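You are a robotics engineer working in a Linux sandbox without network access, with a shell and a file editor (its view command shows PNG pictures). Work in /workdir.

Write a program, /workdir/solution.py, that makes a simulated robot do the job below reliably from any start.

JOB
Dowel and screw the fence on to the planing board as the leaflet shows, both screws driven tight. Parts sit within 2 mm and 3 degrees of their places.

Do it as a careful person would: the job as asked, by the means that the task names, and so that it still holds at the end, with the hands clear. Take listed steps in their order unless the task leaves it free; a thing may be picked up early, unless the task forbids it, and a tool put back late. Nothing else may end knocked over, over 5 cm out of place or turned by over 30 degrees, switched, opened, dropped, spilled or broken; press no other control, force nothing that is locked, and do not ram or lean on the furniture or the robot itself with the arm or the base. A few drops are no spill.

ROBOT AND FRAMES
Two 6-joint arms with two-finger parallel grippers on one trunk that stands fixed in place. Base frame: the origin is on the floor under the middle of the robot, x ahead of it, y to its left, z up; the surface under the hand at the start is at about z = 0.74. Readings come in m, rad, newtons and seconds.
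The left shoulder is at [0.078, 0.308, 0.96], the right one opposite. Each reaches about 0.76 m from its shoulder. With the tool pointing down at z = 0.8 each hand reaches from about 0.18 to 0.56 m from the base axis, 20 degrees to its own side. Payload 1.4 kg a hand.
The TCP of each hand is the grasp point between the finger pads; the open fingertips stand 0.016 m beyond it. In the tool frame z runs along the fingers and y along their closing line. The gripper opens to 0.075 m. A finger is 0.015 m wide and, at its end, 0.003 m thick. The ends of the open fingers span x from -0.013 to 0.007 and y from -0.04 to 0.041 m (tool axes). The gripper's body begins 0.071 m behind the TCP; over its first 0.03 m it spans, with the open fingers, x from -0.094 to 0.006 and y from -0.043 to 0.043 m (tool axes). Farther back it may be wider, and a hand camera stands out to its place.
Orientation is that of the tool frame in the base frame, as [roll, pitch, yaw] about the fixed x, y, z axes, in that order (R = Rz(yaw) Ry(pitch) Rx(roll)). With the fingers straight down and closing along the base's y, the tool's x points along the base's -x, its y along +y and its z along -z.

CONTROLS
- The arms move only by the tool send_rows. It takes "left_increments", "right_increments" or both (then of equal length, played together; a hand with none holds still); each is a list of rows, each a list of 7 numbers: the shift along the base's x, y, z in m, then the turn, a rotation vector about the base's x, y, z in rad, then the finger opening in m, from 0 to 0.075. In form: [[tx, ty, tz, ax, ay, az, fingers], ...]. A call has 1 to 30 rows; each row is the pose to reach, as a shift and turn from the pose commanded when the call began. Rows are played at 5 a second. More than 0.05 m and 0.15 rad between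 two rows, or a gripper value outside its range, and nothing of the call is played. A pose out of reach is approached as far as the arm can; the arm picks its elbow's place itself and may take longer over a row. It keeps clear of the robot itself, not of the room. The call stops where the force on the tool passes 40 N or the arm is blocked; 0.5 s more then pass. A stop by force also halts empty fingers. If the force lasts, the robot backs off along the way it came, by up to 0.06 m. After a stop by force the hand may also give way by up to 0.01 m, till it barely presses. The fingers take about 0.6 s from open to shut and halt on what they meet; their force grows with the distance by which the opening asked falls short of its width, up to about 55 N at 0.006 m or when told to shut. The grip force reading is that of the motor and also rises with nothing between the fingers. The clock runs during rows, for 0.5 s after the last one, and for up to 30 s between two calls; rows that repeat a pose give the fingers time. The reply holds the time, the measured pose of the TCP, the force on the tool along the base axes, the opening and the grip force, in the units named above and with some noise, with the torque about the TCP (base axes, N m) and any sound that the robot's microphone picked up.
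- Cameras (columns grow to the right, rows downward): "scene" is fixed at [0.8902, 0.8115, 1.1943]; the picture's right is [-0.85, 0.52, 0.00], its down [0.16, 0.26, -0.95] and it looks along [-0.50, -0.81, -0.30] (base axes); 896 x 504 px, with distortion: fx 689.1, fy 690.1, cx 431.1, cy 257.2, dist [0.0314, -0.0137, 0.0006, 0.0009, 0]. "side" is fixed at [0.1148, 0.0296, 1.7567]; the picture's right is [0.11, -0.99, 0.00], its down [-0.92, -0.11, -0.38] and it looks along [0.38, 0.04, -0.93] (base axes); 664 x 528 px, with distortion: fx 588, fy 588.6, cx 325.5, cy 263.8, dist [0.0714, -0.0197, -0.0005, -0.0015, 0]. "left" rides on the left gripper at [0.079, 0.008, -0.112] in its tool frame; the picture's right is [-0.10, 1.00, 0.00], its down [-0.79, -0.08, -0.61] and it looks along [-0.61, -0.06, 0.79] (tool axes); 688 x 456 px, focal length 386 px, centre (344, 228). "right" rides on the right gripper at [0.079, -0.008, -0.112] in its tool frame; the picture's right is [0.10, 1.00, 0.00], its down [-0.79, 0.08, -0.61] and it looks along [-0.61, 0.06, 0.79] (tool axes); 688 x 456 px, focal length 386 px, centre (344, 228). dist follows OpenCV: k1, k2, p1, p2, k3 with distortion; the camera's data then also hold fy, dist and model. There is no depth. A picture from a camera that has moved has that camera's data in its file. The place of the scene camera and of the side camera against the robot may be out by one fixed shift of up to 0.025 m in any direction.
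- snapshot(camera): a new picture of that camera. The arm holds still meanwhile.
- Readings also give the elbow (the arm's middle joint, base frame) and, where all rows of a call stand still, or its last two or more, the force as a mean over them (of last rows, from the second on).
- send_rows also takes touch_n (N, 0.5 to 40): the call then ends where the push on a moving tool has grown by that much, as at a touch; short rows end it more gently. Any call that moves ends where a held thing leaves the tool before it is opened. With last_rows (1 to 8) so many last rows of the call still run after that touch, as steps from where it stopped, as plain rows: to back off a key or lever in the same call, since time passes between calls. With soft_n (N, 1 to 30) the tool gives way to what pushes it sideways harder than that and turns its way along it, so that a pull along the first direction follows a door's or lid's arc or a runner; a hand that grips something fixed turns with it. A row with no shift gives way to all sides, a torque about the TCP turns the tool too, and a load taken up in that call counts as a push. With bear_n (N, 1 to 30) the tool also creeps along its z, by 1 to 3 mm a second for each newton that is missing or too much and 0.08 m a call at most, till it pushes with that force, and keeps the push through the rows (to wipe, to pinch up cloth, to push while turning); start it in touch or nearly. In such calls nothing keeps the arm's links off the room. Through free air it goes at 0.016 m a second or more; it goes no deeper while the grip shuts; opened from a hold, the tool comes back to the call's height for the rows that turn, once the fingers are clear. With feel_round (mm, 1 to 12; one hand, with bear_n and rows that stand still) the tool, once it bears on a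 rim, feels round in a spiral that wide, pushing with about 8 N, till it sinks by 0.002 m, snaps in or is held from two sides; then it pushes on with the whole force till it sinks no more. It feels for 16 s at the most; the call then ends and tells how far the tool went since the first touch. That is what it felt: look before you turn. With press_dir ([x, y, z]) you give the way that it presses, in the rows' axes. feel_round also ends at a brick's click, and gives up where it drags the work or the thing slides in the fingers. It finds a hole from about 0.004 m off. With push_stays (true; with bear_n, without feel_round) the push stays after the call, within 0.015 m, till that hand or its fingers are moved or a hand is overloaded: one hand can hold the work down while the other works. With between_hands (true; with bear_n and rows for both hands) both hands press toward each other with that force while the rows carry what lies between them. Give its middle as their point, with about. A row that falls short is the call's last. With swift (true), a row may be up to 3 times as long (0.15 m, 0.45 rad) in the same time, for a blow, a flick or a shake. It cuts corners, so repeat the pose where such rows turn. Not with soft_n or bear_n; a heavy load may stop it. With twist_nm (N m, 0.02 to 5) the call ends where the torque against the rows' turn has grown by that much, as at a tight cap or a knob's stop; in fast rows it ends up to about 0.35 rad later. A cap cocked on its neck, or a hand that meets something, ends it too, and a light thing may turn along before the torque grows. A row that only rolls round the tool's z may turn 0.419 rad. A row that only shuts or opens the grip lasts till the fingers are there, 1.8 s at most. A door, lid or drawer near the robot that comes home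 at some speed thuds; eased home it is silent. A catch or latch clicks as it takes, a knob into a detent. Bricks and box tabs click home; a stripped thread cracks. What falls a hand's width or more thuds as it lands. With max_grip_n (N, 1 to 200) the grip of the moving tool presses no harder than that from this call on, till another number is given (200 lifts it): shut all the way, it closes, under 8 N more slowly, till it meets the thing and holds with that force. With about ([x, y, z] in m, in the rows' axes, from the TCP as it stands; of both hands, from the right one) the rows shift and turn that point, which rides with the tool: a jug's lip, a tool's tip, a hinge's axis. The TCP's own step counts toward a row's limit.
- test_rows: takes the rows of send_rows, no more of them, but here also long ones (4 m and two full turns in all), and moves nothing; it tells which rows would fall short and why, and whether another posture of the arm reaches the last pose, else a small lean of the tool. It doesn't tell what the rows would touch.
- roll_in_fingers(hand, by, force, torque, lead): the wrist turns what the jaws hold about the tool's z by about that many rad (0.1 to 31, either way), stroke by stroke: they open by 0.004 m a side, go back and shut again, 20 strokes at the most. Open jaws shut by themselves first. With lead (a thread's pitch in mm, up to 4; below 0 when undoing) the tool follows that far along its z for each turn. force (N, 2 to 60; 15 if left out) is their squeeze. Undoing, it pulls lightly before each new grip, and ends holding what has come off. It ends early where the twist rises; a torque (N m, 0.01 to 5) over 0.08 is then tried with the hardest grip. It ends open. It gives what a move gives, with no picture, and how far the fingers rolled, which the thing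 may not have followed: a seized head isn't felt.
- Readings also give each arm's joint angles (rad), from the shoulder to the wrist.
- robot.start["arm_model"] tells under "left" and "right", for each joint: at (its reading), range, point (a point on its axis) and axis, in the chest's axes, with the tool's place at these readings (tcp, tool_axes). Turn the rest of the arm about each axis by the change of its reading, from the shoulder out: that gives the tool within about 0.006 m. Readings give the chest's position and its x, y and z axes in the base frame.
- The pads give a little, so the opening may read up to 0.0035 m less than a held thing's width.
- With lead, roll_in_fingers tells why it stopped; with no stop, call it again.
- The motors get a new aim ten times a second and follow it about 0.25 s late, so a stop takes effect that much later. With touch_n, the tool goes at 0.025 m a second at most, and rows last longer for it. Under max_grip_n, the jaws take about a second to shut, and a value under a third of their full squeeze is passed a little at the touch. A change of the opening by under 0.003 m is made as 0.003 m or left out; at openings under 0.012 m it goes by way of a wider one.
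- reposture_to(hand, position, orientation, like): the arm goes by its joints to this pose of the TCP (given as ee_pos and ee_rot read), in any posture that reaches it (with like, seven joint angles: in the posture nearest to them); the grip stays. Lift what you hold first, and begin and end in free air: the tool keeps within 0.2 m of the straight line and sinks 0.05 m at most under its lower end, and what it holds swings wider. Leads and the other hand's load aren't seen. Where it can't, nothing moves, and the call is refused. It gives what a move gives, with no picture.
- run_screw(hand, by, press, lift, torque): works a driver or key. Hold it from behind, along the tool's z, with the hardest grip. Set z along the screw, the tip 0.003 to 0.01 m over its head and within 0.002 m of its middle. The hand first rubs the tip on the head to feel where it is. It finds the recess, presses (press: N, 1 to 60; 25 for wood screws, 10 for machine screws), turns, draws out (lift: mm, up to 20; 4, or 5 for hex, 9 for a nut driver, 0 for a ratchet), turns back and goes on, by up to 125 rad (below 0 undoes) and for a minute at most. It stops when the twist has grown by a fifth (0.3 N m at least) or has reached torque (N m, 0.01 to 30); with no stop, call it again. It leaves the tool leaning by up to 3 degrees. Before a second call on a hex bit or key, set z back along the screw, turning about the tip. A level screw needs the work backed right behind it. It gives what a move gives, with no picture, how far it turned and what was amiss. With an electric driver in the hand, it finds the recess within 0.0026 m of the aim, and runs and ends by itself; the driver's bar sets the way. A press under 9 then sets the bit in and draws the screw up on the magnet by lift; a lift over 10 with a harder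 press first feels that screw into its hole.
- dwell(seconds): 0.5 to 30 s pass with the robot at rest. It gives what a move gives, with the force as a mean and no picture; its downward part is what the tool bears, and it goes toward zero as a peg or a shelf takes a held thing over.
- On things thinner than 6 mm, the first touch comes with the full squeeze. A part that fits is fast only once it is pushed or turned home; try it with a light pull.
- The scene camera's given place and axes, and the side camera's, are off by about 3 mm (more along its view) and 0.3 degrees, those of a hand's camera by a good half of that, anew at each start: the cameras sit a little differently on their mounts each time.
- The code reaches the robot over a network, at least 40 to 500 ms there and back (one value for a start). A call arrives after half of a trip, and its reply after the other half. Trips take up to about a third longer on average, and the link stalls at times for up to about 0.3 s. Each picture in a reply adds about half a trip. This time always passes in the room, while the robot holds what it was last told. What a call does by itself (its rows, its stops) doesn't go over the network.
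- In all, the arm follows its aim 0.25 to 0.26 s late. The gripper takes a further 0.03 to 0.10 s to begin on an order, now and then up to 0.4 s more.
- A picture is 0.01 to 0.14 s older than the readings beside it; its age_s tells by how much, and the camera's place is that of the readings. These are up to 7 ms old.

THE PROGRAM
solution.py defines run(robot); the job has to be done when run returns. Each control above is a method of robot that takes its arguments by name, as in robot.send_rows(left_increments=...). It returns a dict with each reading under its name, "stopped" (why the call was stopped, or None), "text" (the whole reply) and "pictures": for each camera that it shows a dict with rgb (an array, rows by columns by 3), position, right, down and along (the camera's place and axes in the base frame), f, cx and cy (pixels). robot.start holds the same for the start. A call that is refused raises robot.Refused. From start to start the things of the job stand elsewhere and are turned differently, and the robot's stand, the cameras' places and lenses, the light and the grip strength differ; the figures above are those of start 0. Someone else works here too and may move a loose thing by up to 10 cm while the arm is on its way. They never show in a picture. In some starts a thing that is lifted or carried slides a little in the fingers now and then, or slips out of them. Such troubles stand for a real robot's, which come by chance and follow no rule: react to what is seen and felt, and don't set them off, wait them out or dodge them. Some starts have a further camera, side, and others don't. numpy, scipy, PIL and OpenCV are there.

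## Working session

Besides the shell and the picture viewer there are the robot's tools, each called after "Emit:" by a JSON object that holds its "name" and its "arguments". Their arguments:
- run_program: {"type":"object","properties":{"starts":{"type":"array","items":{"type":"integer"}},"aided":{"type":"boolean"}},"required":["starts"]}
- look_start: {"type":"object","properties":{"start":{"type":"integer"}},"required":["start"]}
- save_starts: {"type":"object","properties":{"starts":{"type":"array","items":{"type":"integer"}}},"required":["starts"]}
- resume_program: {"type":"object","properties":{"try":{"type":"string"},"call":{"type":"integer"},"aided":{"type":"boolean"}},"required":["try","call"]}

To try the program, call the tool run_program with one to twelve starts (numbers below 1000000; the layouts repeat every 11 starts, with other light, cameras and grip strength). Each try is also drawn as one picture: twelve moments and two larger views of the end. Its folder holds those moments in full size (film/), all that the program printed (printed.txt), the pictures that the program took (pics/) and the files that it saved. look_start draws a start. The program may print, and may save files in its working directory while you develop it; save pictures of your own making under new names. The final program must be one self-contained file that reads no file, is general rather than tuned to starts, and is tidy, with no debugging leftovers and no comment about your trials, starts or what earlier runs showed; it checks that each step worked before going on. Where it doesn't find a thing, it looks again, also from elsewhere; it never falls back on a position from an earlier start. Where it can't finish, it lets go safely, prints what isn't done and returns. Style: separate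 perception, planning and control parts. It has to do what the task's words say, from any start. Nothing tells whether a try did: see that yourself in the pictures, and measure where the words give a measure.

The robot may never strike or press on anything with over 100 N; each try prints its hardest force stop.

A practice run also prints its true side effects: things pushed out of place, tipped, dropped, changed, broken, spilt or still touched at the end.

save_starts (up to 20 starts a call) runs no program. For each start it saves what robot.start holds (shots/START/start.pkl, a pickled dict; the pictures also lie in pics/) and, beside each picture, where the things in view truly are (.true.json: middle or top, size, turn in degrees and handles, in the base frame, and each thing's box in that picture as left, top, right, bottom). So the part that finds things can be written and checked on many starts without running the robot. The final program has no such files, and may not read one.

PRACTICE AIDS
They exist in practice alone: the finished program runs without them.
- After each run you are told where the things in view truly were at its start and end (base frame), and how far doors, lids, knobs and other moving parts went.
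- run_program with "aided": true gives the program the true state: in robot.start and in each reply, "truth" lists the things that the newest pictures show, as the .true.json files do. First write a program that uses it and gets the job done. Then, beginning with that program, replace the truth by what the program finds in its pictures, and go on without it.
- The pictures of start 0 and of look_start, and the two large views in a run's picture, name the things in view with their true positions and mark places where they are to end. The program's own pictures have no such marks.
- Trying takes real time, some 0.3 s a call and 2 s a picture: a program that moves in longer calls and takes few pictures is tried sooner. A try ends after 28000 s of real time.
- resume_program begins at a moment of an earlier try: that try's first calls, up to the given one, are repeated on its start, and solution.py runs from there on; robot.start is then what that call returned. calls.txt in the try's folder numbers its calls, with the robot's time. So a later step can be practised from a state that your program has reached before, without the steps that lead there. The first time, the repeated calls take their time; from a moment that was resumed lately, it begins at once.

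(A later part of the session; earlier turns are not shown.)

Emit:
{"name": "resume_program", "arguments": {"try": "037_start0", "call": 379, "aided": true}}

```text
start 0: the program ran to its end; ended at 1046 s after 265 calls; force stops 0; side effects: none; picture: runs/048_start0/film.png
truly, at the start (base frame, m): rebated birch bed middle [0.449, -0.182, 0.752], turned 95.0 degrees; walnut fence middle [0.638, 0.02, 0.751], turned -179.0 degrees; wooden dowel middle [0.609, -0.084, 0.744], turned 139.0 degrees; wooden dowel middle [0.605, 0.083, 0.744], turned 42.0 degrees; wood screw middle [0.443, 0.083, 0.763], turned 11.0 degrees; wood screw middle [0.473, 0.088, 0.763], turned 11.0 degrees; walnut peg middle [0.405, 0.321, 0.765], turned 90.0 degrees; walnut peg middle [0.405, 0.289, 0.765], turned 90.0 degrees; walnut peg middle [0.405, 0.257, 0.765], turned 90.0 degrees; peg block middle [0.405, 0.273, 0.751], turned -90.0 degrees; electric cross screwdriver middle [0.567, -0.371, 0.899], turned 0.0 degrees; walnut peg middle [0.405, 0.225, 0.765], turned 90.0 degrees; way bar (green end pushed in: it drives in; red: o middle [0.567, -0.376, 0.848], slid to 0.005 (shut -0.005, open 0.005); electric cross screwdriver shaft middle [0.567, -0.37, 0.795], turned to 0.0 degrees (shut 0.0, open 360.0); cross screwdriver middle [0.651, -0.37, 0.841], turned 0.0 degrees; tool block middle [0.61, -0.37, 0.775], turned 0.0 degrees
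truly, at the end (base frame, m): rebated birch bed middle [0.448, -0.181, 0.752], turned 96.0 degrees; walnut fence middle [0.481, -0.264, 0.775], turned -174.0 degrees; wood screw middle [0.461, -0.266, 0.779], turned 8.0 degrees; wood screw middle [0.46, -0.253, 0.789], turned 118.0 degrees; walnut peg middle [0.405, 0.321, 0.765], turned 90.0 degrees; walnut peg middle [0.405, 0.289, 0.765], turned 90.0 degrees; walnut peg middle [0.405, 0.257, 0.765], turned 90.0 degrees; peg block middle [0.405, 0.273, 0.751], turned -90.0 degrees; electric cross screwdriver middle [0.567, -0.37, 0.899], turned -1.0 degrees; walnut peg middle [0.405, 0.225, 0.765], turned 90.0 degrees; way bar (green end pushed in: it drives in; red: o middle [0.567, -0.375, 0.848], slid to 0.005 (shut -0.005, open 0.005); electric cross screwdriver shaft middle [0.567, -0.37, 0.795], turned to -815.9 degrees (shut 0.0, open 360.0); tenoned rail middle [0.585, 0.297, 0.756], turned -91.0 degrees; cross screwdriver middle [0.651, -0.371, 0.841], turned 0.0 degrees; tool block middle [0.61, -0.37, 0.775], turned 0.0 degrees; slotted stile middle [0.525, 0.16, 0.756], turned 1.0 degrees
truly, parts that move: way bar (green end pushed in: it drives in; red: o slides from -5 (shut) to 5 (open) mm: 5 at the start, 5 to 5 on the way, 5 at the end; electric cross screwdriver shaft turns from 0 (shut) to 360 (open) degrees: 0 at the start, -815.9 to 0.1 on the way, -815.9 at the end
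Trouble: the right arm's move was cut short (out of reach).
Trouble: the screw has come off the bit.
Trouble: the right arm's move was cut short (out of reach).
Trouble: the screw has come off the bit.
Trouble: no screw is left.
Trouble: no screw is left.
Trouble: no screw is left.
Trouble: no screw is left.
Trouble: no screw is left.
Trouble: no screw is left.
```

```bash
cd /workdir; W=170 dev/n | grep -v -e 'shaft 0' -e outlook
```

```text
387 in hand [-2.5 0.2 1.9] [0.3 0.3 149.4]
397 in hand [0.9 0.2 -1] [1 -0.1 149.7]
403 aim [-2.7 -2]
406 above [-0.1 -0.8 4.6] [-0.1 0.2 0] F -1.7 [-0.04, 0.05, 0.01] | sh [443 81 785] [0.0, 0.01] -0.1 | sc [443 83 763] 11.0 2
408 down [0.3 0.4 0.9] [0.1 -0.2 0] F -2.7 [0.01, 0.09, 0.01] | sh [443 83 781] [0.0, 0.0] -0.1 | sc [444 83 763] 8.0 1
410 2 [0.2 0.4 -0.3] [0.1 -0.2 0] F -2.1 [0.0, 0.03, 0.01] | sh [443 82 780] [0.0, 0.01] -0.1 | sc [443 82 763] 9.0 2
412 4 [0.6 0.9 0.7] [0.3 -0.3 0] F 0.4 [0.04, 0.01, 0.03] | sh [443 83 780] [0.0, 0.0] -0.1 | sc [443 83 763] 1.0 2
414 6 [0.3 0.5 0.4] [0.1 -0.2 0.1] F 3.0 [-0.02, 0.08, 0.02] | sh [441 81 778] [0.0, 0.01] -41.3 | sc [441 81 763] 7.0 2
416 7 [-1.2 -1.6 -1.4] [-0.3 -0 0.2] F 3.2 [-0.02, 0.03, 0.01] | sh [441 81 778] [0.0, 0.02] -231.2 | sc [441 81 763] 177.0 2
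427 up [0 0 0] [0 0 0] F -3.5 [0.05, 0.02, 0.01] | sh [443 82 830] [0.0, 0.01] -356.7 | sc [443 82 814] 46.0 0
427 screw on bit 0.67
431 in hand [2.5 -1.7 7.9] [-0.2 1.1 155.8]
433 in hand [0.9 0.7 -0.5] [0.2 0.2 156.3]
436 screw on bit 0.73
438 screw on bit 0.69
438 aim [-3.8 -1]
441 above [0.5 -0 4] [0.1 -0.1 0.1] F -1.5 [0.01, 0.04, -0.01] | sh [462 -265 824] [-0.01, 0.0] -356.8 | sc [462 -265 808] 6.0 0
453 TROUBLE the right arm's move was cut short (out of reach) play:1599 < line:1634 < settle:1645 < _lead:2281 < _insert:2390
467 screw on bit 0.16
469 screw on bit 0.3
469 aim [-3.4 -0.9]
469 TROUBLE the screw has come off the bit _insert:2384 < fit:2221 < <lambda>:2603 < persist:2480
486 aim [-3.1 -1.5]
494 above [-0.2 0.1 5.2] [0 -0 -0.1] F -3.3 [-0.04, -0.01, -0.02] | sh [470 86 785] [0.0, 0.0] -356.8 | sc [471 86 763] 10.0 0
496 down [0.1 1.9 0.3] [0.3 -0.1 0.3] F -2.3 [-0.05, 0.03, 0.01] | sh [471 88 781] [-0.01, 0.0] -356.8 | sc [471 87 763] 7.0 3
498 2 [0.8 -0.7 0] [0.1 -0.1 -0] F -0.6 [-0.06, 0.02, -0.03] | sh [471 86 780] [-0.01, 0.0] -356.8 | sc [471 86 763] 10.0 1
500 4 [0.6 -0.1 0.7] [-0 -0.3 0.1] F 1.9 [-0.02, 0.02, 0.01] | sh [471 86 780] [-0.01, 0.01] -356.8 | sc [471 86 763] 5.0 1
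502 6 [0.5 0.3 -1.6] [-0.1 -0.3 0] F 3.2 [-0.01, -0.03, -0.01] | sh [471 85 778] [-0.01, 0.01] -448.7 | sc [471 86 763] -42.0 1
504 7 [0.6 0.4 0.1] [-0 -0.4 0.1] F 2.6 [-0.06, -0.09, -0.03] | sh [472 85 778] [-0.01, 0.01] -653.7 | sc [471 86 763] 114.0 2
513 up [0 0 0] [0 0 0] F -3.8 [0.0, 0.0, 0.02] | sh [472 86 827] [0.0, 0.0] -815.3 | sc [472 86 811] -48.0 0
513 screw on bit 0.77
521 screw on bit 0.71
523 screw on bit 0.72
523 aim [-3.8 -0.1]
533 above [6.4 0.4 8.8] [0.1 -1.2 -0] F 1.6 [0.03, 0.02, -0.03] | sh [469 -264 830] [-0.03, 0.0] -815.3 | sc [467 -265 815] -93.0 6
534 sink 7.5 [-17.6 -1.4 -6.4]
544 in hand [-0.9 0.7 0.8] [0 -0.4 155.9]
553 above [0.4 0.2 3.3] [0 -0.1 -0] F -1.8 [-0.04, 0.03, -0.07] | sh [461 -265 823] [0.0, 0.0] -815.3 | sc [460 -253 789] 118.0 87
555 sink 0.7 [-2 -0 -0.8]
561 above [-0.5 -0.4 3.2] [-0.1 0.2 -0.1] F -3.1 [-0.01, 0.0, -0.05] | sh [462 -266 823] [0.0, 0.0] -815.3 | sc [460 -253 789] 118.0 87
571 TROUBLE the right arm's move was cut short (out of reach) play:1599 < line:1634 < settle:1645 < _lead:2281 < _insert:2390
585 screw on bit 0.12
587 screw on bit 0.36
587 aim [-3 -0.6]
587 TROUBLE the screw has come off the bit _insert:2384 < fit:2221 < <lambda>:2603 < persist:2480
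593 TROUBLE no screw is left _pick:2355 < fit:2220 < <lambda>:2603 < persist:2480
593 CHECKPOINT driven0
593 TROUBLE no screw is left _pick:2355 < fit:2220 < <lambda>:2603 < persist:2480
599 TROUBLE no screw is left _pick:2355 < fit:2220 < <lambda>:2603 < persist:2480
605 TROUBLE no screw is left _pick:2355 < fit:2220 < <lambda>:2603 < persist:2480
611 TROUBLE no screw is left _pick:2355 < fit:2220 < <lambda>:2603 < persist:2480
617 TROUBLE no screw is left _pick:2355 < fit:2220 < <lambda>:2603 < persist:2480
617 CHECKPOINT driven1
619 in hand [3.1 -0.7 5.9] [1 0.2 161.7]
626 above [0 0.5 5.2] [-0.1 -0 0.2] F -1.1 [0.01, 0.07, -0.02] | sh [569 -369 818] [-0.01, 0.0] -815.3 | sc [461 -266 779] 8.0 1
628 down [0.4 -0.1 -2.2] [0.2 -0.2 -0.1] F -3.3 [0.03, 0.06, 0.01] | sh [569 -369 810] [-0.01, 0.0] -815.3 | sc [461 -266 779] 8.0 1
630 1 [-3.1 0.2 -3.9] [0.3 0.4 -0.1] F -3.6 [0.01, -0.12, 0.01] | sh [565 -369 805] [0.0, -0.01] -815.3 | sc [461 -266 779] 8.0 1
632 2 [1.9 -0.3 -2.8] [0.2 -0.2 -0] F -1.6 [-0.05, -0.06, 0.0] | sh [567 -369 802] [-0.01, 0.0] -815.5 | sc [461 -266 779] 8.0 1
639 in [0 0 0] [0 0 0] F -3.4 [0.0, -0.05, 0.02] | sh [567 -370 747] [-0.01, 0.0] -815.4 | sc [461 -266 779] 8.0 1
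```

```bash
cd /workdir; wc -l src/*.py dev/*.py; cat src/00_head.py src/10_arm.py
```

```text
   145 src/00_head.py
   219 src/10_arm.py
   353 src/20_view.py
   328 src/22_things.py
   165 src/24_scene.py
   303 src/30_plan.py
   215 src/40_hand.py
   201 src/45_crew.py
   577 src/50_job.py
     6 dev/build.py
    23 dev/e1.py
     8 dev/e10.py
     6 dev/e11.py
    12 dev/e12.py
    32 dev/e13.py
    41 dev/e14.py
    56 dev/e15.py
    12 dev/e16.py
     9 dev/e17.py
     8 dev/e18.py
    25 dev/e19.py
    20 dev/e2.py
    19 dev/e20.py
    15 dev/e3.py
    15 dev/e4.py
    18 dev/e5.py
    10 dev/e6.py
    23 dev/e7.py
     8 dev/e8.py
    14 dev/e9.py
     6 dev/ed.py
    13 dev/fr.py
     2 dev/full.py
    88 dev/harness.py
    55 dev/kin.py
    17 dev/log.py
    15 dev/mont.py
    62 dev/off.py
  2506 dev/sol.py
    21 dev/t1.py
    14 dev/t2.py
    12 dev/t3.py
    98 dev/vis0.py
    37 dev/xp.py
  5832 total
"""Dowel and screw the fence on to the planing board.

The file has five parts: geometry, the arm's model, perception, planning and
control. The steps of the job follow at the end.
"""
import collections
import functools
import itertools

import cv2
import numpy as np
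from scipy import ndimage
from scipy.optimize import least_squares
from scipy.spatial.transform import Rotation

DEG = np.pi / 180
UP = np.array([0.0, 0.0, 1.0])
TABLE = 0.74
HOVER = 0.035


class Trouble(Exception):
    """A step did not work out."""


# =============================================================================
# Geometry
# =============================================================================

def rot_x(a):
    c, s = np.cos(a), np.sin(a)
    return np.array([[1, 0, 0], [0, c, -s], [0, s, c]])


def rot_y(a):
    c, s = np.cos(a), np.sin(a)
    return np.array([[c, 0, s], [0, 1, 0], [-s, 0, c]])


def rot_z(a):
    c, s = np.cos(a), np.sin(a)
    return np.array([[c, -s, 0], [s, c, 0], [0, 0, 1]])


def rot_exp(vector):
    return cv2.Rodrigues(np.array(vector, float))[0]


def rot_log(matrix):
    return Rotation.from_matrix(matrix).as_rotvec()


def pose(rotation=np.eye(3), place=(0, 0, 0)):
    out = np.eye(4)
    out[:3, :3] = rotation
    out[:3, 3] = place
    return out


def flat_pose(x, y, yaw, z=TABLE):
    return pose(rot_z(yaw), (x, y, z))


def inverse(frame):
    return pose(frame[:3, :3].T, -frame[:3, :3].T @ frame[:3, 3])


def apply(frame, points):
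    return np.asarray(points, float) @ frame[:3, :3].T + frame[:3, 3]


def twist_exp(twist):
    return pose(rot_exp(twist[3:]), twist[:3])


def twist_log(frame):
    return np.r_[frame[:3, 3], rot_log(frame[:3, :3])]


def shifted(frame, shift):
    return pose(frame[:3, :3], frame[:3, 3] + shift)


def raised(frame, height):
    return shifted(frame, UP * height)


def difference(a, b):
    """The shift and the turn, in the base's axes, that take pose b to pose a."""
    return np.r_[a[:3, 3] - b[:3, 3], rot_log(a[:3, :3] @ b[:3, :3].T)]


def moved(frame, change):
    return pose(rot_exp(change[3:]) @ frame[:3, :3], frame[:3, 3] + change[:3])


def blend(a, b, share):
    turn = rot_exp(share * rot_log(b[:3, :3] @ a[:3, :3].T))
    return pose(turn @ a[:3, :3], a[:3, 3] + share * (b[:3, 3] - a[:3, 3]))


def gap(a, b):
    """Distance and angle between two poses."""
    return norm(a[:3, 3] - b[:3, 3]), norm(rot_log(a[:3, :3] @ b[:3, :3].T))


def yaw_of(frame):
    return np.arctan2(frame[1, 0], frame[0, 0])


def wrap(angle, period=2 * np.pi):
    return (angle + period / 2) % period - period / 2


def norm(vector):
    return float(np.linalg.norm(vector))


def unit(vectors):
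    vectors = np.asarray(vectors, float)
    return vectors / (np.linalg.norm(vectors, axis=-1, keepdims=True) + 1e-12)


def turn_between(a, b):
    """The least rotation that takes direction a to direction b."""
    axis = np.cross(a, b)
    return rot_exp(unit(axis) * np.arctan2(norm(axis), np.dot(a, b)))


def adjoint(frame):
    """Takes a twist about the frame's origin and axes into the parent frame."""
    rotation = frame[:3, :3]
    lever = np.cross(frame[:3, 3], rotation.T).T
    return np.block([[rotation, lever], [np.zeros((3, 3)), rotation]])


def spread(shift, turn):
    """Covariance of a twist, from standard deviations in m and rad."""
    return np.diag(np.r_[np.ones(3) * shift, np.ones(3) * turn] ** 2)


def aim(yaw, tilt=0.0, side=0.0):
    """Tool orientation: fingers down, swung forward along yaw by tilt and to its left by side."""
    return rot_z(yaw) @ rot_x(side) @ rot_y(-tilt) @ np.diag([-1.0, 1.0, -1.0])


# =============================================================================
# The arm's model: kinematics, and what separates the true pose from the reading
# =============================================================================

# The hand in the tool frame. A finger is given slice by slice: z, thickness, far x. Its near side is flat.
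FINGER = np.array([[0.0175, 0.0014, 0.003], [0.0160, 0.0028, -0.002], [-0.009, 0.006, -0.026],
                   [-0.034, 0.017, -0.052], [-0.052, 0.024, -0.072], [-0.070, 0.025, -0.094]])
FINGER_NEAR = 0.0065
FINGERTIP = np.array([FINGER_NEAR, 0.0, 0.016])
FINGER_END = np.array([0.004, 0.0, 0.0175])
PALM = -0.060
CAMERA = np.array([0.079, 0.0, -0.112])


class Kinematics:
    """Closed-form kinematics. Joints: base, shoulder, elbow, wrist pitch, wrist yaw, roll."""

    TOOL = np.array([[0.0, 0, 1], [0, 1, 0], [-1, 0, 0]])
    MASSES = (1.5, 1.0, 0.5, 1.0)

    def __init__(self, model, chest):
        used = [0, 1, 3, 4, 5, 6]
        rest = np.array([0, 0, np.pi / 2, 0, np.pi / 2, 0])
        at, limits, points, axes = (np.array(model[k], float)[used] for k in ("at", "range", "point", "axis"))
        chain, joints = pose(place=chest), []
        for turn, point, axis in zip(rest - at, points, unit(axes)):
            joints.append(apply(chain, point))
            rotation = rot_exp(axis * turn)
            chain = chain @ pose(rotation, point - rotation @ point)
        tcp = apply(chain, model["tcp"])
        self.base = np.r_[joints[0][:2], joints[1][2]]
        self.shoulder = joints[1][0] - joints[0][0]
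        self.upper = joints[2][2] - joints[1][2]
        self.fore = (joints[3] - joints[2])[[0, 2]]
        self.straight = np.arctan2(self.fore[1], self.fore[0]) + 0.03
        self.wrist = joints[4][0] - joints[3][0]
        self.hand = np.array([joints[3][2] - tcp[2], 0, tcp[0] - joints[4][0]])
        sense = np.sign(axes[0][2])
        limits[4] = np.pi / 2 - limits[4]
        limits = np.sort(limits * np.array([sense, 1, 1, 1, sense, sense])[:, None])
        self.low, self.high = limits.T

    def chain(self, q):
        """The tool's pose, and a point and an axis for each joint."""
        turn = rot_z(q[0])
        slope = q[1] + q[2] - np.pi / 2
        pitched = turn @ rot_y(slope + q[3])
        shoulder = self.base + turn[:, 0] * self.shoulder
        elbow = shoulder + turn @ rot_y(q[1])[:, 2] * self.upper
        wrist = elbow + turn @ rot_y(slope) @ [self.fore[0], 0, self.fore[1]]
        centre = wrist + pitched[:, 0] * self.wrist
        rotation = pitched @ rot_z(q[4]) @ rot_x(q[5]) @ self.TOOL
        points = np.array([self.base, shoulder, elbow, wrist, centre, centre])
        axes = np.array([UP, turn[:, 1], turn[:, 1], turn[:, 1], pitched[:, 2], rotation[:, 2]])
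        return pose(rotation, centre + rotation @ self.hand), points, axes

    def forward(self, q):
        return self.chain(q)[0]

    def solve(self, tool):
        """Joint angles for a pose, and the length that the arm could still stretch."""
        centre = tool[:3, 3] - tool[:3, :3] @ self.hand - self.base
        azimuth = np.arctan2(centre[1], centre[0])
        m = rot_z(-azimuth) @ tool[:3, :3] @ self.TOOL.T
        pitch = np.arctan2(-m[2, 0], m[0, 0])
        x = np.hypot(centre[0], centre[1]) - self.shoulder - self.wrist * np.cos(pitch)
        z = centre[2] + self.wrist * np.sin(pitch)
        a, b, span = self.upper, np.hypot(*self.fore), np.hypot(x, z)
        bend = np.arccos(min(1, max(-1, (span ** 2 - a * a - b * b) / (2 * a * b))))
        shoulder = np.pi / 2 - np.arctan2(z, x) - np.arctan2(b * np.sin(bend), a + b * np.cos(bend))
        elbow = bend + np.arctan2(self.fore[1], self.fore[0])
        q = np.array([azimuth, shoulder, elbow, pitch - shoulder - elbow + np.pi / 2,
                      np.arcsin(min(1, max(-1, m[1, 0]))), np.arctan2(-m[1, 2], m[1, 1])])
        return q, a + b - span

    def joints(self, tool):
        return self.solve(tool)[0]

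    def margin(self, q):
        """How far the joints are from their stops."""
        return min(np.min(q - self.low), np.min(self.high - q))

    def weight_torques(self, q):
        """What the arm's own weight does to each joint."""
        _, points, axes = self.chain(q)
        centres = [(points[1] + points[2]) / 2, (points[2] + points[3]) / 2, points[4], points[4] + 0.055 * axes[5]]
        carried = np.array(self.MASSES) * (np.array([1, 2, 3, 5]) >= np.arange(6)[:, None])
        lever = carried @ np.array(centres) - carried.sum(1)[:, None] * points
        return 9.81 * (axes[:, 1] * lever[:, 0] - axes[:, 0] * lever[:, 1])

    def load_torques(self, q, loads):
        """What loads do to each joint. A load is a force in the base's axes and its point in the tool frame."""
        tool, points, axes = self.chain(q)
        return sum((np.sum(np.cross(apply(tool, point) - points, force) * axes, 1) for force, point in loads), np.zeros(6))


class Posture:
    """An arm's state: the joints' readings, where each stands in its play, and the loads on the tool."""

    def __init__(self, side, joints, slack, loads=()):
        self.side, self.joints, self.slack, self.loads = side, joints, slack, loads


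class Calibration:
    """Estimates what separates each tool's true pose from its reading, from sightings of the bed and the fingertips.

    An arm's terms are its base's shift and turn, its wrist's offsets and sag, and its camera's shift and turn.
    """

    BASE, WRIST, SAG, MOUNT = slice(0, 6), slice(6, 9), slice(9, 11), slice(11, 17)
    MEAN = np.r_[np.zeros(9), 0.5 * DEG, 0.33 * DEG, np.zeros(6)]
    SPREAD = np.r_[[0.0045] * 3, [0.5 * DEG] * 3, [1.5 * DEG] * 3, [0.15 * DEG] * 2, [0.0015] * 3, [0.15 * DEG] * 3]
    ARM_SAG = np.array([0.025, 0.13]) * DEG
    PLAY = 0.15 * DEG
    NOISE = spread(0.0006, 0.08 * DEG)

    def __init__(self, kinematics):
        self.kinematics = kinematics
        self.terms = {side: self.MEAN.copy() for side in kinematics}
        self.marks = []
        self.sightings = []
        self.fingertips = {}
        self.bench_colours = {}
        self.misfit = 0.0

    def _torques(self, posture):
        arm = self.kinematics[posture.side]
        return arm.weight_torques(posture.joints) + arm.load_torques(posture.joints, posture.loads)

    def _bend(self, slack, torques, terms):
        """True angles less readings. A joint under torque lies at that end of its play."""
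        leaning = np.clip(torques / 0.12, -1, 1)
        play = leaning * self.PLAY + (1 - np.abs(leaning)) * slack
        return play + np.r_[0, self.ARM_SAG, terms[self.SAG], 0] * torques + np.r_[0, 0, 0, terms[self.WRIST]]

    def _base(self, side, terms):
        point = self.kinematics[side].base
        return pose(place=point) @ twist_exp(terms[self.BASE]) @ pose(place=-point)

    def _true(self, posture, torques, terms):
        bent = posture.joints + self._bend(posture.slack, torques, terms)
        return self._base(posture.side, terms) @ self.kinematics[posture.side].forward(bent)

    def true(self, posture):
        """Where the tool truly is."""
        return self._true(posture, self._torques(posture), self.terms[posture.side])

    def base(self, side):
        return self._base(side, self.terms[side])

    def nominal(self, side, true):
        """A true pose as seen from the arm's own base."""
        return inverse(self.base(side)) @ true

    def joints(self, side, true, slack=np.zeros(6), loads=()):
        """The readings at which the tool truly has this pose."""
        terms = self.terms[side]
        bent = self.kinematics[side].joints(self.nominal(side, true))
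        return bent - self._bend(slack, self._torques(Posture(side, bent, slack, loads)), terms)

    def room(self, side, true):
        """How far inside the workspace a true pose lies, in m; 0.1 rad to a joint's stop counts as 0.01."""
        arm = self.kinematics[side]
        q, stretch = arm.solve(self.nominal(side, true))
        q[3:] -= self.terms[side][self.WRIST]
        return min(stretch, 0.1 * arm.margin(q))

    def mount(self, side, given):
        return given @ twist_exp(self.terms[side][self.MOUNT])

    def count(self, side):
        return sum(sighting[0].side == side for sighting in self.sightings)

    def add_fingertips(self, view, pixel):
        self.fingertips[view.side] = (view.given_mount, (pixel - view.centre) / view.focal)
        self._take(self._solve(self.sightings, self.marks))

    def add_bed(self, view, fit):
        """Takes in a fit of the bed and gives the bed's pose. Where the fit can't be reconciled, the bed was moved."""
        covariance = np.linalg.inv(fit.information + np.linalg.inv(spread(0.1, 0.5))) + self.NOISE
        sighting = (view.posture, self._torques(view.posture), view.given_mount, inverse(view.mount) @ fit.in_tool,
                    np.linalg.inv(np.linalg.cholesky(covariance)))
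        elsewhere = self.marks + [np.r_[fit.world[:2, 3], yaw_of(fit.world)]]
        options = []
        for marks, penalty in ((self.marks, 0), (elsewhere, 35)):
            if marks and not (options and options[0][0] < self.misfit + 35):
                sightings = self.sightings + [(*sighting, len(marks) - 1)]
                found = self._solve(sightings, marks)
                options.append((2 * found.cost + penalty, sightings, found))
        _, self.sightings, found = min(options, key=lambda option: option[0])
        self._take(found)
        return flat_pose(*self.marks[-1])

    def _unpack(self, x):
        count = 2 * len(self.MEAN)
        return dict(zip(self.kinematics, x[:count].reshape(2, -1))), x[count:].reshape(-1, 3)

    def _take(self, found):
        self.terms, marks = self._unpack(found.x)
        self.marks, self.misfit = list(marks), 2 * found.cost

    def _solve(self, sightings, guesses):
        def residuals(x):
            terms, marks = self._unpack(x)
            out = [(values - self.MEAN) / self.SPREAD for values in terms.values()]
            out.append((marks.ravel() - np.ravel(guesses)) / 0.5)
            for side, (given, ray) in self.fingertips.items():
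                tip = apply(inverse(given @ twist_exp(terms[side][self.MOUNT])), FINGERTIP)
                out.append((tip[:2] / tip[2] - ray) / (0.002, 0.004))
            for posture, torques, given, seen, weight, mark in sightings:
                own = terms[posture.side]
                bed = given @ twist_exp(own[self.MOUNT]) @ seen
                error = weight @ twist_log(bed @ inverse(flat_pose(*marks[mark])) @ self._true(posture, torques, own))
                out.append(error / (1 + error @ error / 50) ** 0.25)
            return np.concatenate(out)

        start = np.r_[np.ravel(list(self.terms.values())), np.ravel(guesses)]
        return least_squares(residuals, start, x_scale=0.01, method="lm", ftol=1e-3, xtol=1e-5)
```

```bash
cd /workdir; cat src/40_hand.py
```

```text
# =============================================================================
# Control: one arm
# =============================================================================

class Link:
    """The robot's calls, with the latest readings kept."""

    def __init__(self, robot):
        self.robot = robot
        self.readings = dict(robot.start)
        self.clicks = 0

    def call(self, name, **arguments):
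        try:
            reply = getattr(self.robot, name)(**arguments)
        except self.robot.Refused as refusal:
            raise Trouble(f"the robot refused a call: {refusal}") from refusal
        self.readings.update(reply)
        self.clicks += "click" in reply.get("heard", "")
        if "heard" in reply: note("heard", reply["heard"])
        return reply


class Hand:
    """Moves one tool. Goals are true poses in the base frame; the calibration turns them into readings."""

    STIFFNESS = np.array([80.0, 80.0, 80.0, 10.0, 10.0, 10.0])
    FRICTION = np.array([0.15, 0.36, 0.3, 0.3, 0.22, 0.25]) * DEG
    TRIM = np.array([0.02, 0.03, 0.03, 0.05, 0.05, 0.05])
    LEAD = np.array([0.092, 16.5 * DEG])  # With its command farther ahead than this, the arm counts as blocked.

    def __init__(self, link, side, kinematics, calibration):
        self.link, self.side, self.arm, self.calibration = link, side, kinematics, calibration
        self.command, self.adrift = self.read, False
        self.joints = self.arm.joints(self.read)
        self.asked = min(self.opening, 0.075)
        self.slack, self.trim = np.zeros(6), np.zeros(6)
        self.weight, self.push = [], []
        self.held, self.cargo = None, np.zeros((0, 3))

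    def _reading(self, name):
        return self.link.readings[f"{self.side}_{name}"]

    @property
    def read(self):
        return pose(Rotation.from_euler("xyz", self._reading("ee_rot")).as_matrix(), self._reading("ee_pos"))

    @property
    def opening(self):
        return self._reading("grip_width")

    @property
    def posture(self):
        return Posture(self.side, self.joints, self.slack, self.weight + self.push)

    @property
    def tool(self):
        return self.calibration.true(self.posture)

    def look(self):
        picture = self.link.call("snapshot", camera=self.side)["pictures"][self.side]
        self._track([])
        return View(picture, self.read, self.posture, self.opening, self.calibration)

    def _track(self, passed):
        """Follows each joint through its play: the link trails the motor."""
        for joints in [self.arm.joints(tool) for tool in passed + [self.read]]:
            self.slack = np.clip(self.slack - (joints - self.joints), -Calibration.PLAY, Calibration.PLAY)
            self.joints = joints

    def play(self, commands, opening=None, **options):
        """Sends commanded poses as rows. If they are cut short, the command is taken from the readings."""
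        if opening is not None:
            self.asked = opening
        while commands:
            rows = [[*difference(command, self.command), self.asked] for command in commands[:30]]
            count = next((k for k, row in enumerate(rows) if norm(row[3:6]) > 2.4), len(rows))
            reply = self.link.call("send_rows", **{f"{self.side}_increments": np.array(rows[:count]).tolist()}, **options)
            if reply["stopped"] or "out of reach" in reply["text"]:
                self._track([])
                self.command, self.push, self.trim, self.adrift = self.read, [], np.zeros(6), True
                if "left the tool" in reply["text"]:
                    self.unload()
                raise Trouble(f"the {self.side} arm's move was cut short ({reply['stopped'] or 'out of reach'})")
            self._track([] if self.push else commands[:count][:-3])
            self.command, commands = commands[count - 1], commands[count:]

    def _command_for(self, goal, sense=np.zeros(6)):
        """The command that holds the tool at the goal. The joints are springs; those that turn in some sense trail by their friction."""
        loads = self.weight + self.push
        slack = self.slack - sense * Calibration.PLAY - np.abs(sense) * self.slack
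        q = self.calibration.joints(self.side, goal, slack, loads)
        q = q + self.trim + sense * self.FRICTION - self.arm.load_torques(q, loads) / self.STIFFNESS
        q[2] = max(q[2], self.arm.straight)
        return self.arm.forward(np.clip(q, self.arm.low + 0.01, self.arm.high - 0.01))

    @staticmethod
    def _paced(path, step, turn):
        """Rows along a dense path, easing in and out."""
        cost = np.r_[0, np.cumsum([max(d / step, a / turn) + 1e-9 for d, a in map(gap, path, path[1:])])]
        count = int(np.ceil(cost[-1] + min(2.0, cost[-1])))
        speed = np.minimum(1, np.minimum(np.arange(count) + 0.7, np.arange(count)[::-1] + 0.3) / 2)
        marks = np.interp(np.cumsum(speed) / speed.sum() * cost[-1], cost, np.arange(len(path)))
        pieces = np.minimum(marks.astype(int), len(path) - 2)
        return [blend(path[k], path[k + 1], mark - k) for k, mark in zip(pieces, marks)]

    def follow(self, goals, opening=None, step=0.035, turn=0.125):
        """Runs through a dense path of true poses."""
        self.trim = np.zeros(6)
        self.play(self._paced([self.command] + [self._command_for(goal) for goal in goals], step, turn), opening)

    def _lacking(self, goal):
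        return self.calibration.joints(self.side, goal, self.slack, self.weight) - self.joints

    def line(self, goal, opening=None, step=0.015):
        """Straight to the goal, through free air."""
        sense = np.clip(self._lacking(goal) / (0.08 * DEG), -1, 1)
        path = [self.command, self._command_for(self.tool, sense), self._command_for(goal, sense)]
        self.play(self._paced(path, step, 0.08), opening)

    def miss(self, goal, points):
        """How far points of the tool are from where the goal has them; height counts less."""
        return np.linalg.norm((apply(goal, points) - apply(self.tool, points)) * (1, 1, 0.4), axis=-1).max()

    def settle(self, goal, within, points=((0, 0, 0),), tries=8):
        """Goes to the goal and corrects until the readings put these points of the tool there."""
        for _ in range(tries):
            if self.miss(goal, points) < within and gap(self.tool, goal)[1] < 0.4 * DEG + 4 * within:
                return
            self.line(goal)
            self.trim = np.clip(self.trim + 0.35 * self._lacking(goal), -self.TRIM, self.TRIM)

    def height(self, goal, point):
        """How high a point of the tool is over where the goal has it."""
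        return apply(self.tool, point)[2] - apply(goal, point)[2]

    def press(self, goal, point, forces, hold=0):
        """Pushes a point of the tool, which is in touch, down with rising force, keeping it over the goal. Gives its height."""
        for force in forces:
            height = self.height(goal, point)
            for share in np.arange(1, 0, -0.04):
                self.push = [(UP * force * share, point)]
                command = self._command_for(raised(goal, height - 0.001))
                if np.all(gap(command, self.read) < self.LEAD):
                    break
            rows = self._paced([self.command, command], 0.015, 0.08)
            self.play(rows + rows[-1:] * hold)
        return self.height(goal, point)

    def touch(self, goal, point, above, within, force):
        """Comes down on a point of the tool from that far above the goal and bears on it lightly. Gives its height."""
        self.settle(raised(goal, above + 0.006), 0.004, [point])
        self.settle(raised(goal, above), within, [point])
        self.line(raised(goal, -0.003), step=0.005)
        return self.press(goal, point, [force])

    def feel(self, goal, point, highest, within):
        """The height over the goal of what lies under a point of the tool, which is known to be no higher than that."""
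        self.settle(raised(goal, highest + 0.004), within, [point])
        self.line(raised(goal, highest - 0.004), step=0.005)
        for _ in range(3):
            height = self.height(goal, point)
            self.line(raised(goal, height - 0.004), step=0.005)
            if self.height(goal, point) > height - 0.0012:
                break
        return self.press(goal, point, [3])

    def sink(self, goal, point, depth):
        """Lets a point down to that depth under the goal in small steps. It gives up as soon as the point lags or strays."""
        sense = np.clip(self._lacking(raised(goal, -0.012)) / (0.3 * DEG), -1, 1)
        for level in np.arange(self.height(goal, point), -depth - 0.004, -0.0013)[1:]:
            self.play([self._command_for(raised(goal, level), sense)])
            error = apply(self.tool, point) - apply(goal, point)
            if error[2] < -depth:
                return True
            if error[2] > level + 0.0024 or norm(error[:2]) > 0.0018 - 0.5 * min(0, error[2] + 0.003):
                break
        note("sink", mm(level), mm(error))
        return False

    def shove(self, goal, point, force):
        """A short, firm push of a point that bears at the goal, so that it has no time to wander. Tells whether it ran through."""
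        light, bearing, self.push = self.command, self.push, [(UP * force, point)]
        firm, self.push = self._command_for(goal), bearing
        count = int(np.ceil(max(np.divide(gap(light, firm), (0.14, 0.42)))))
        ramp = [blend(light, firm, k / count) for k in range(count + 1)]
        try:
            self.play(ramp[1:] + ramp[::-1], swift=True)
        except Trouble:
            return False
        return True

    def ease(self):
        """Takes the push off, staying where the tool is."""
        if self.push:
            tool, self.push = self.tool, []
            self.play(self._paced([self.command, self._command_for(tool)], 0.02, 0.08))

    def lift(self, height, opening=None, step=0.015):
        """Straight up from where the tool is. After a stop, the readings in free air tell anew what is commanded."""
        self.ease()
        before = self.joints
        self.line(raised(self.tool, height + 0.018 * self.adrift), opening, step)
        if self.adrift:
            sense = np.clip((self.joints - before) / (0.3 * DEG), -1, 1)
            self.command, self.adrift = self._command_for(self.tool, sense), False

    def unload(self):
        self.held, self.cargo, self.weight = None, np.zeros((0, 3)), []

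    def grip(self, opening):
        self.play([self.command] * 4, opening)
        return self.opening
```

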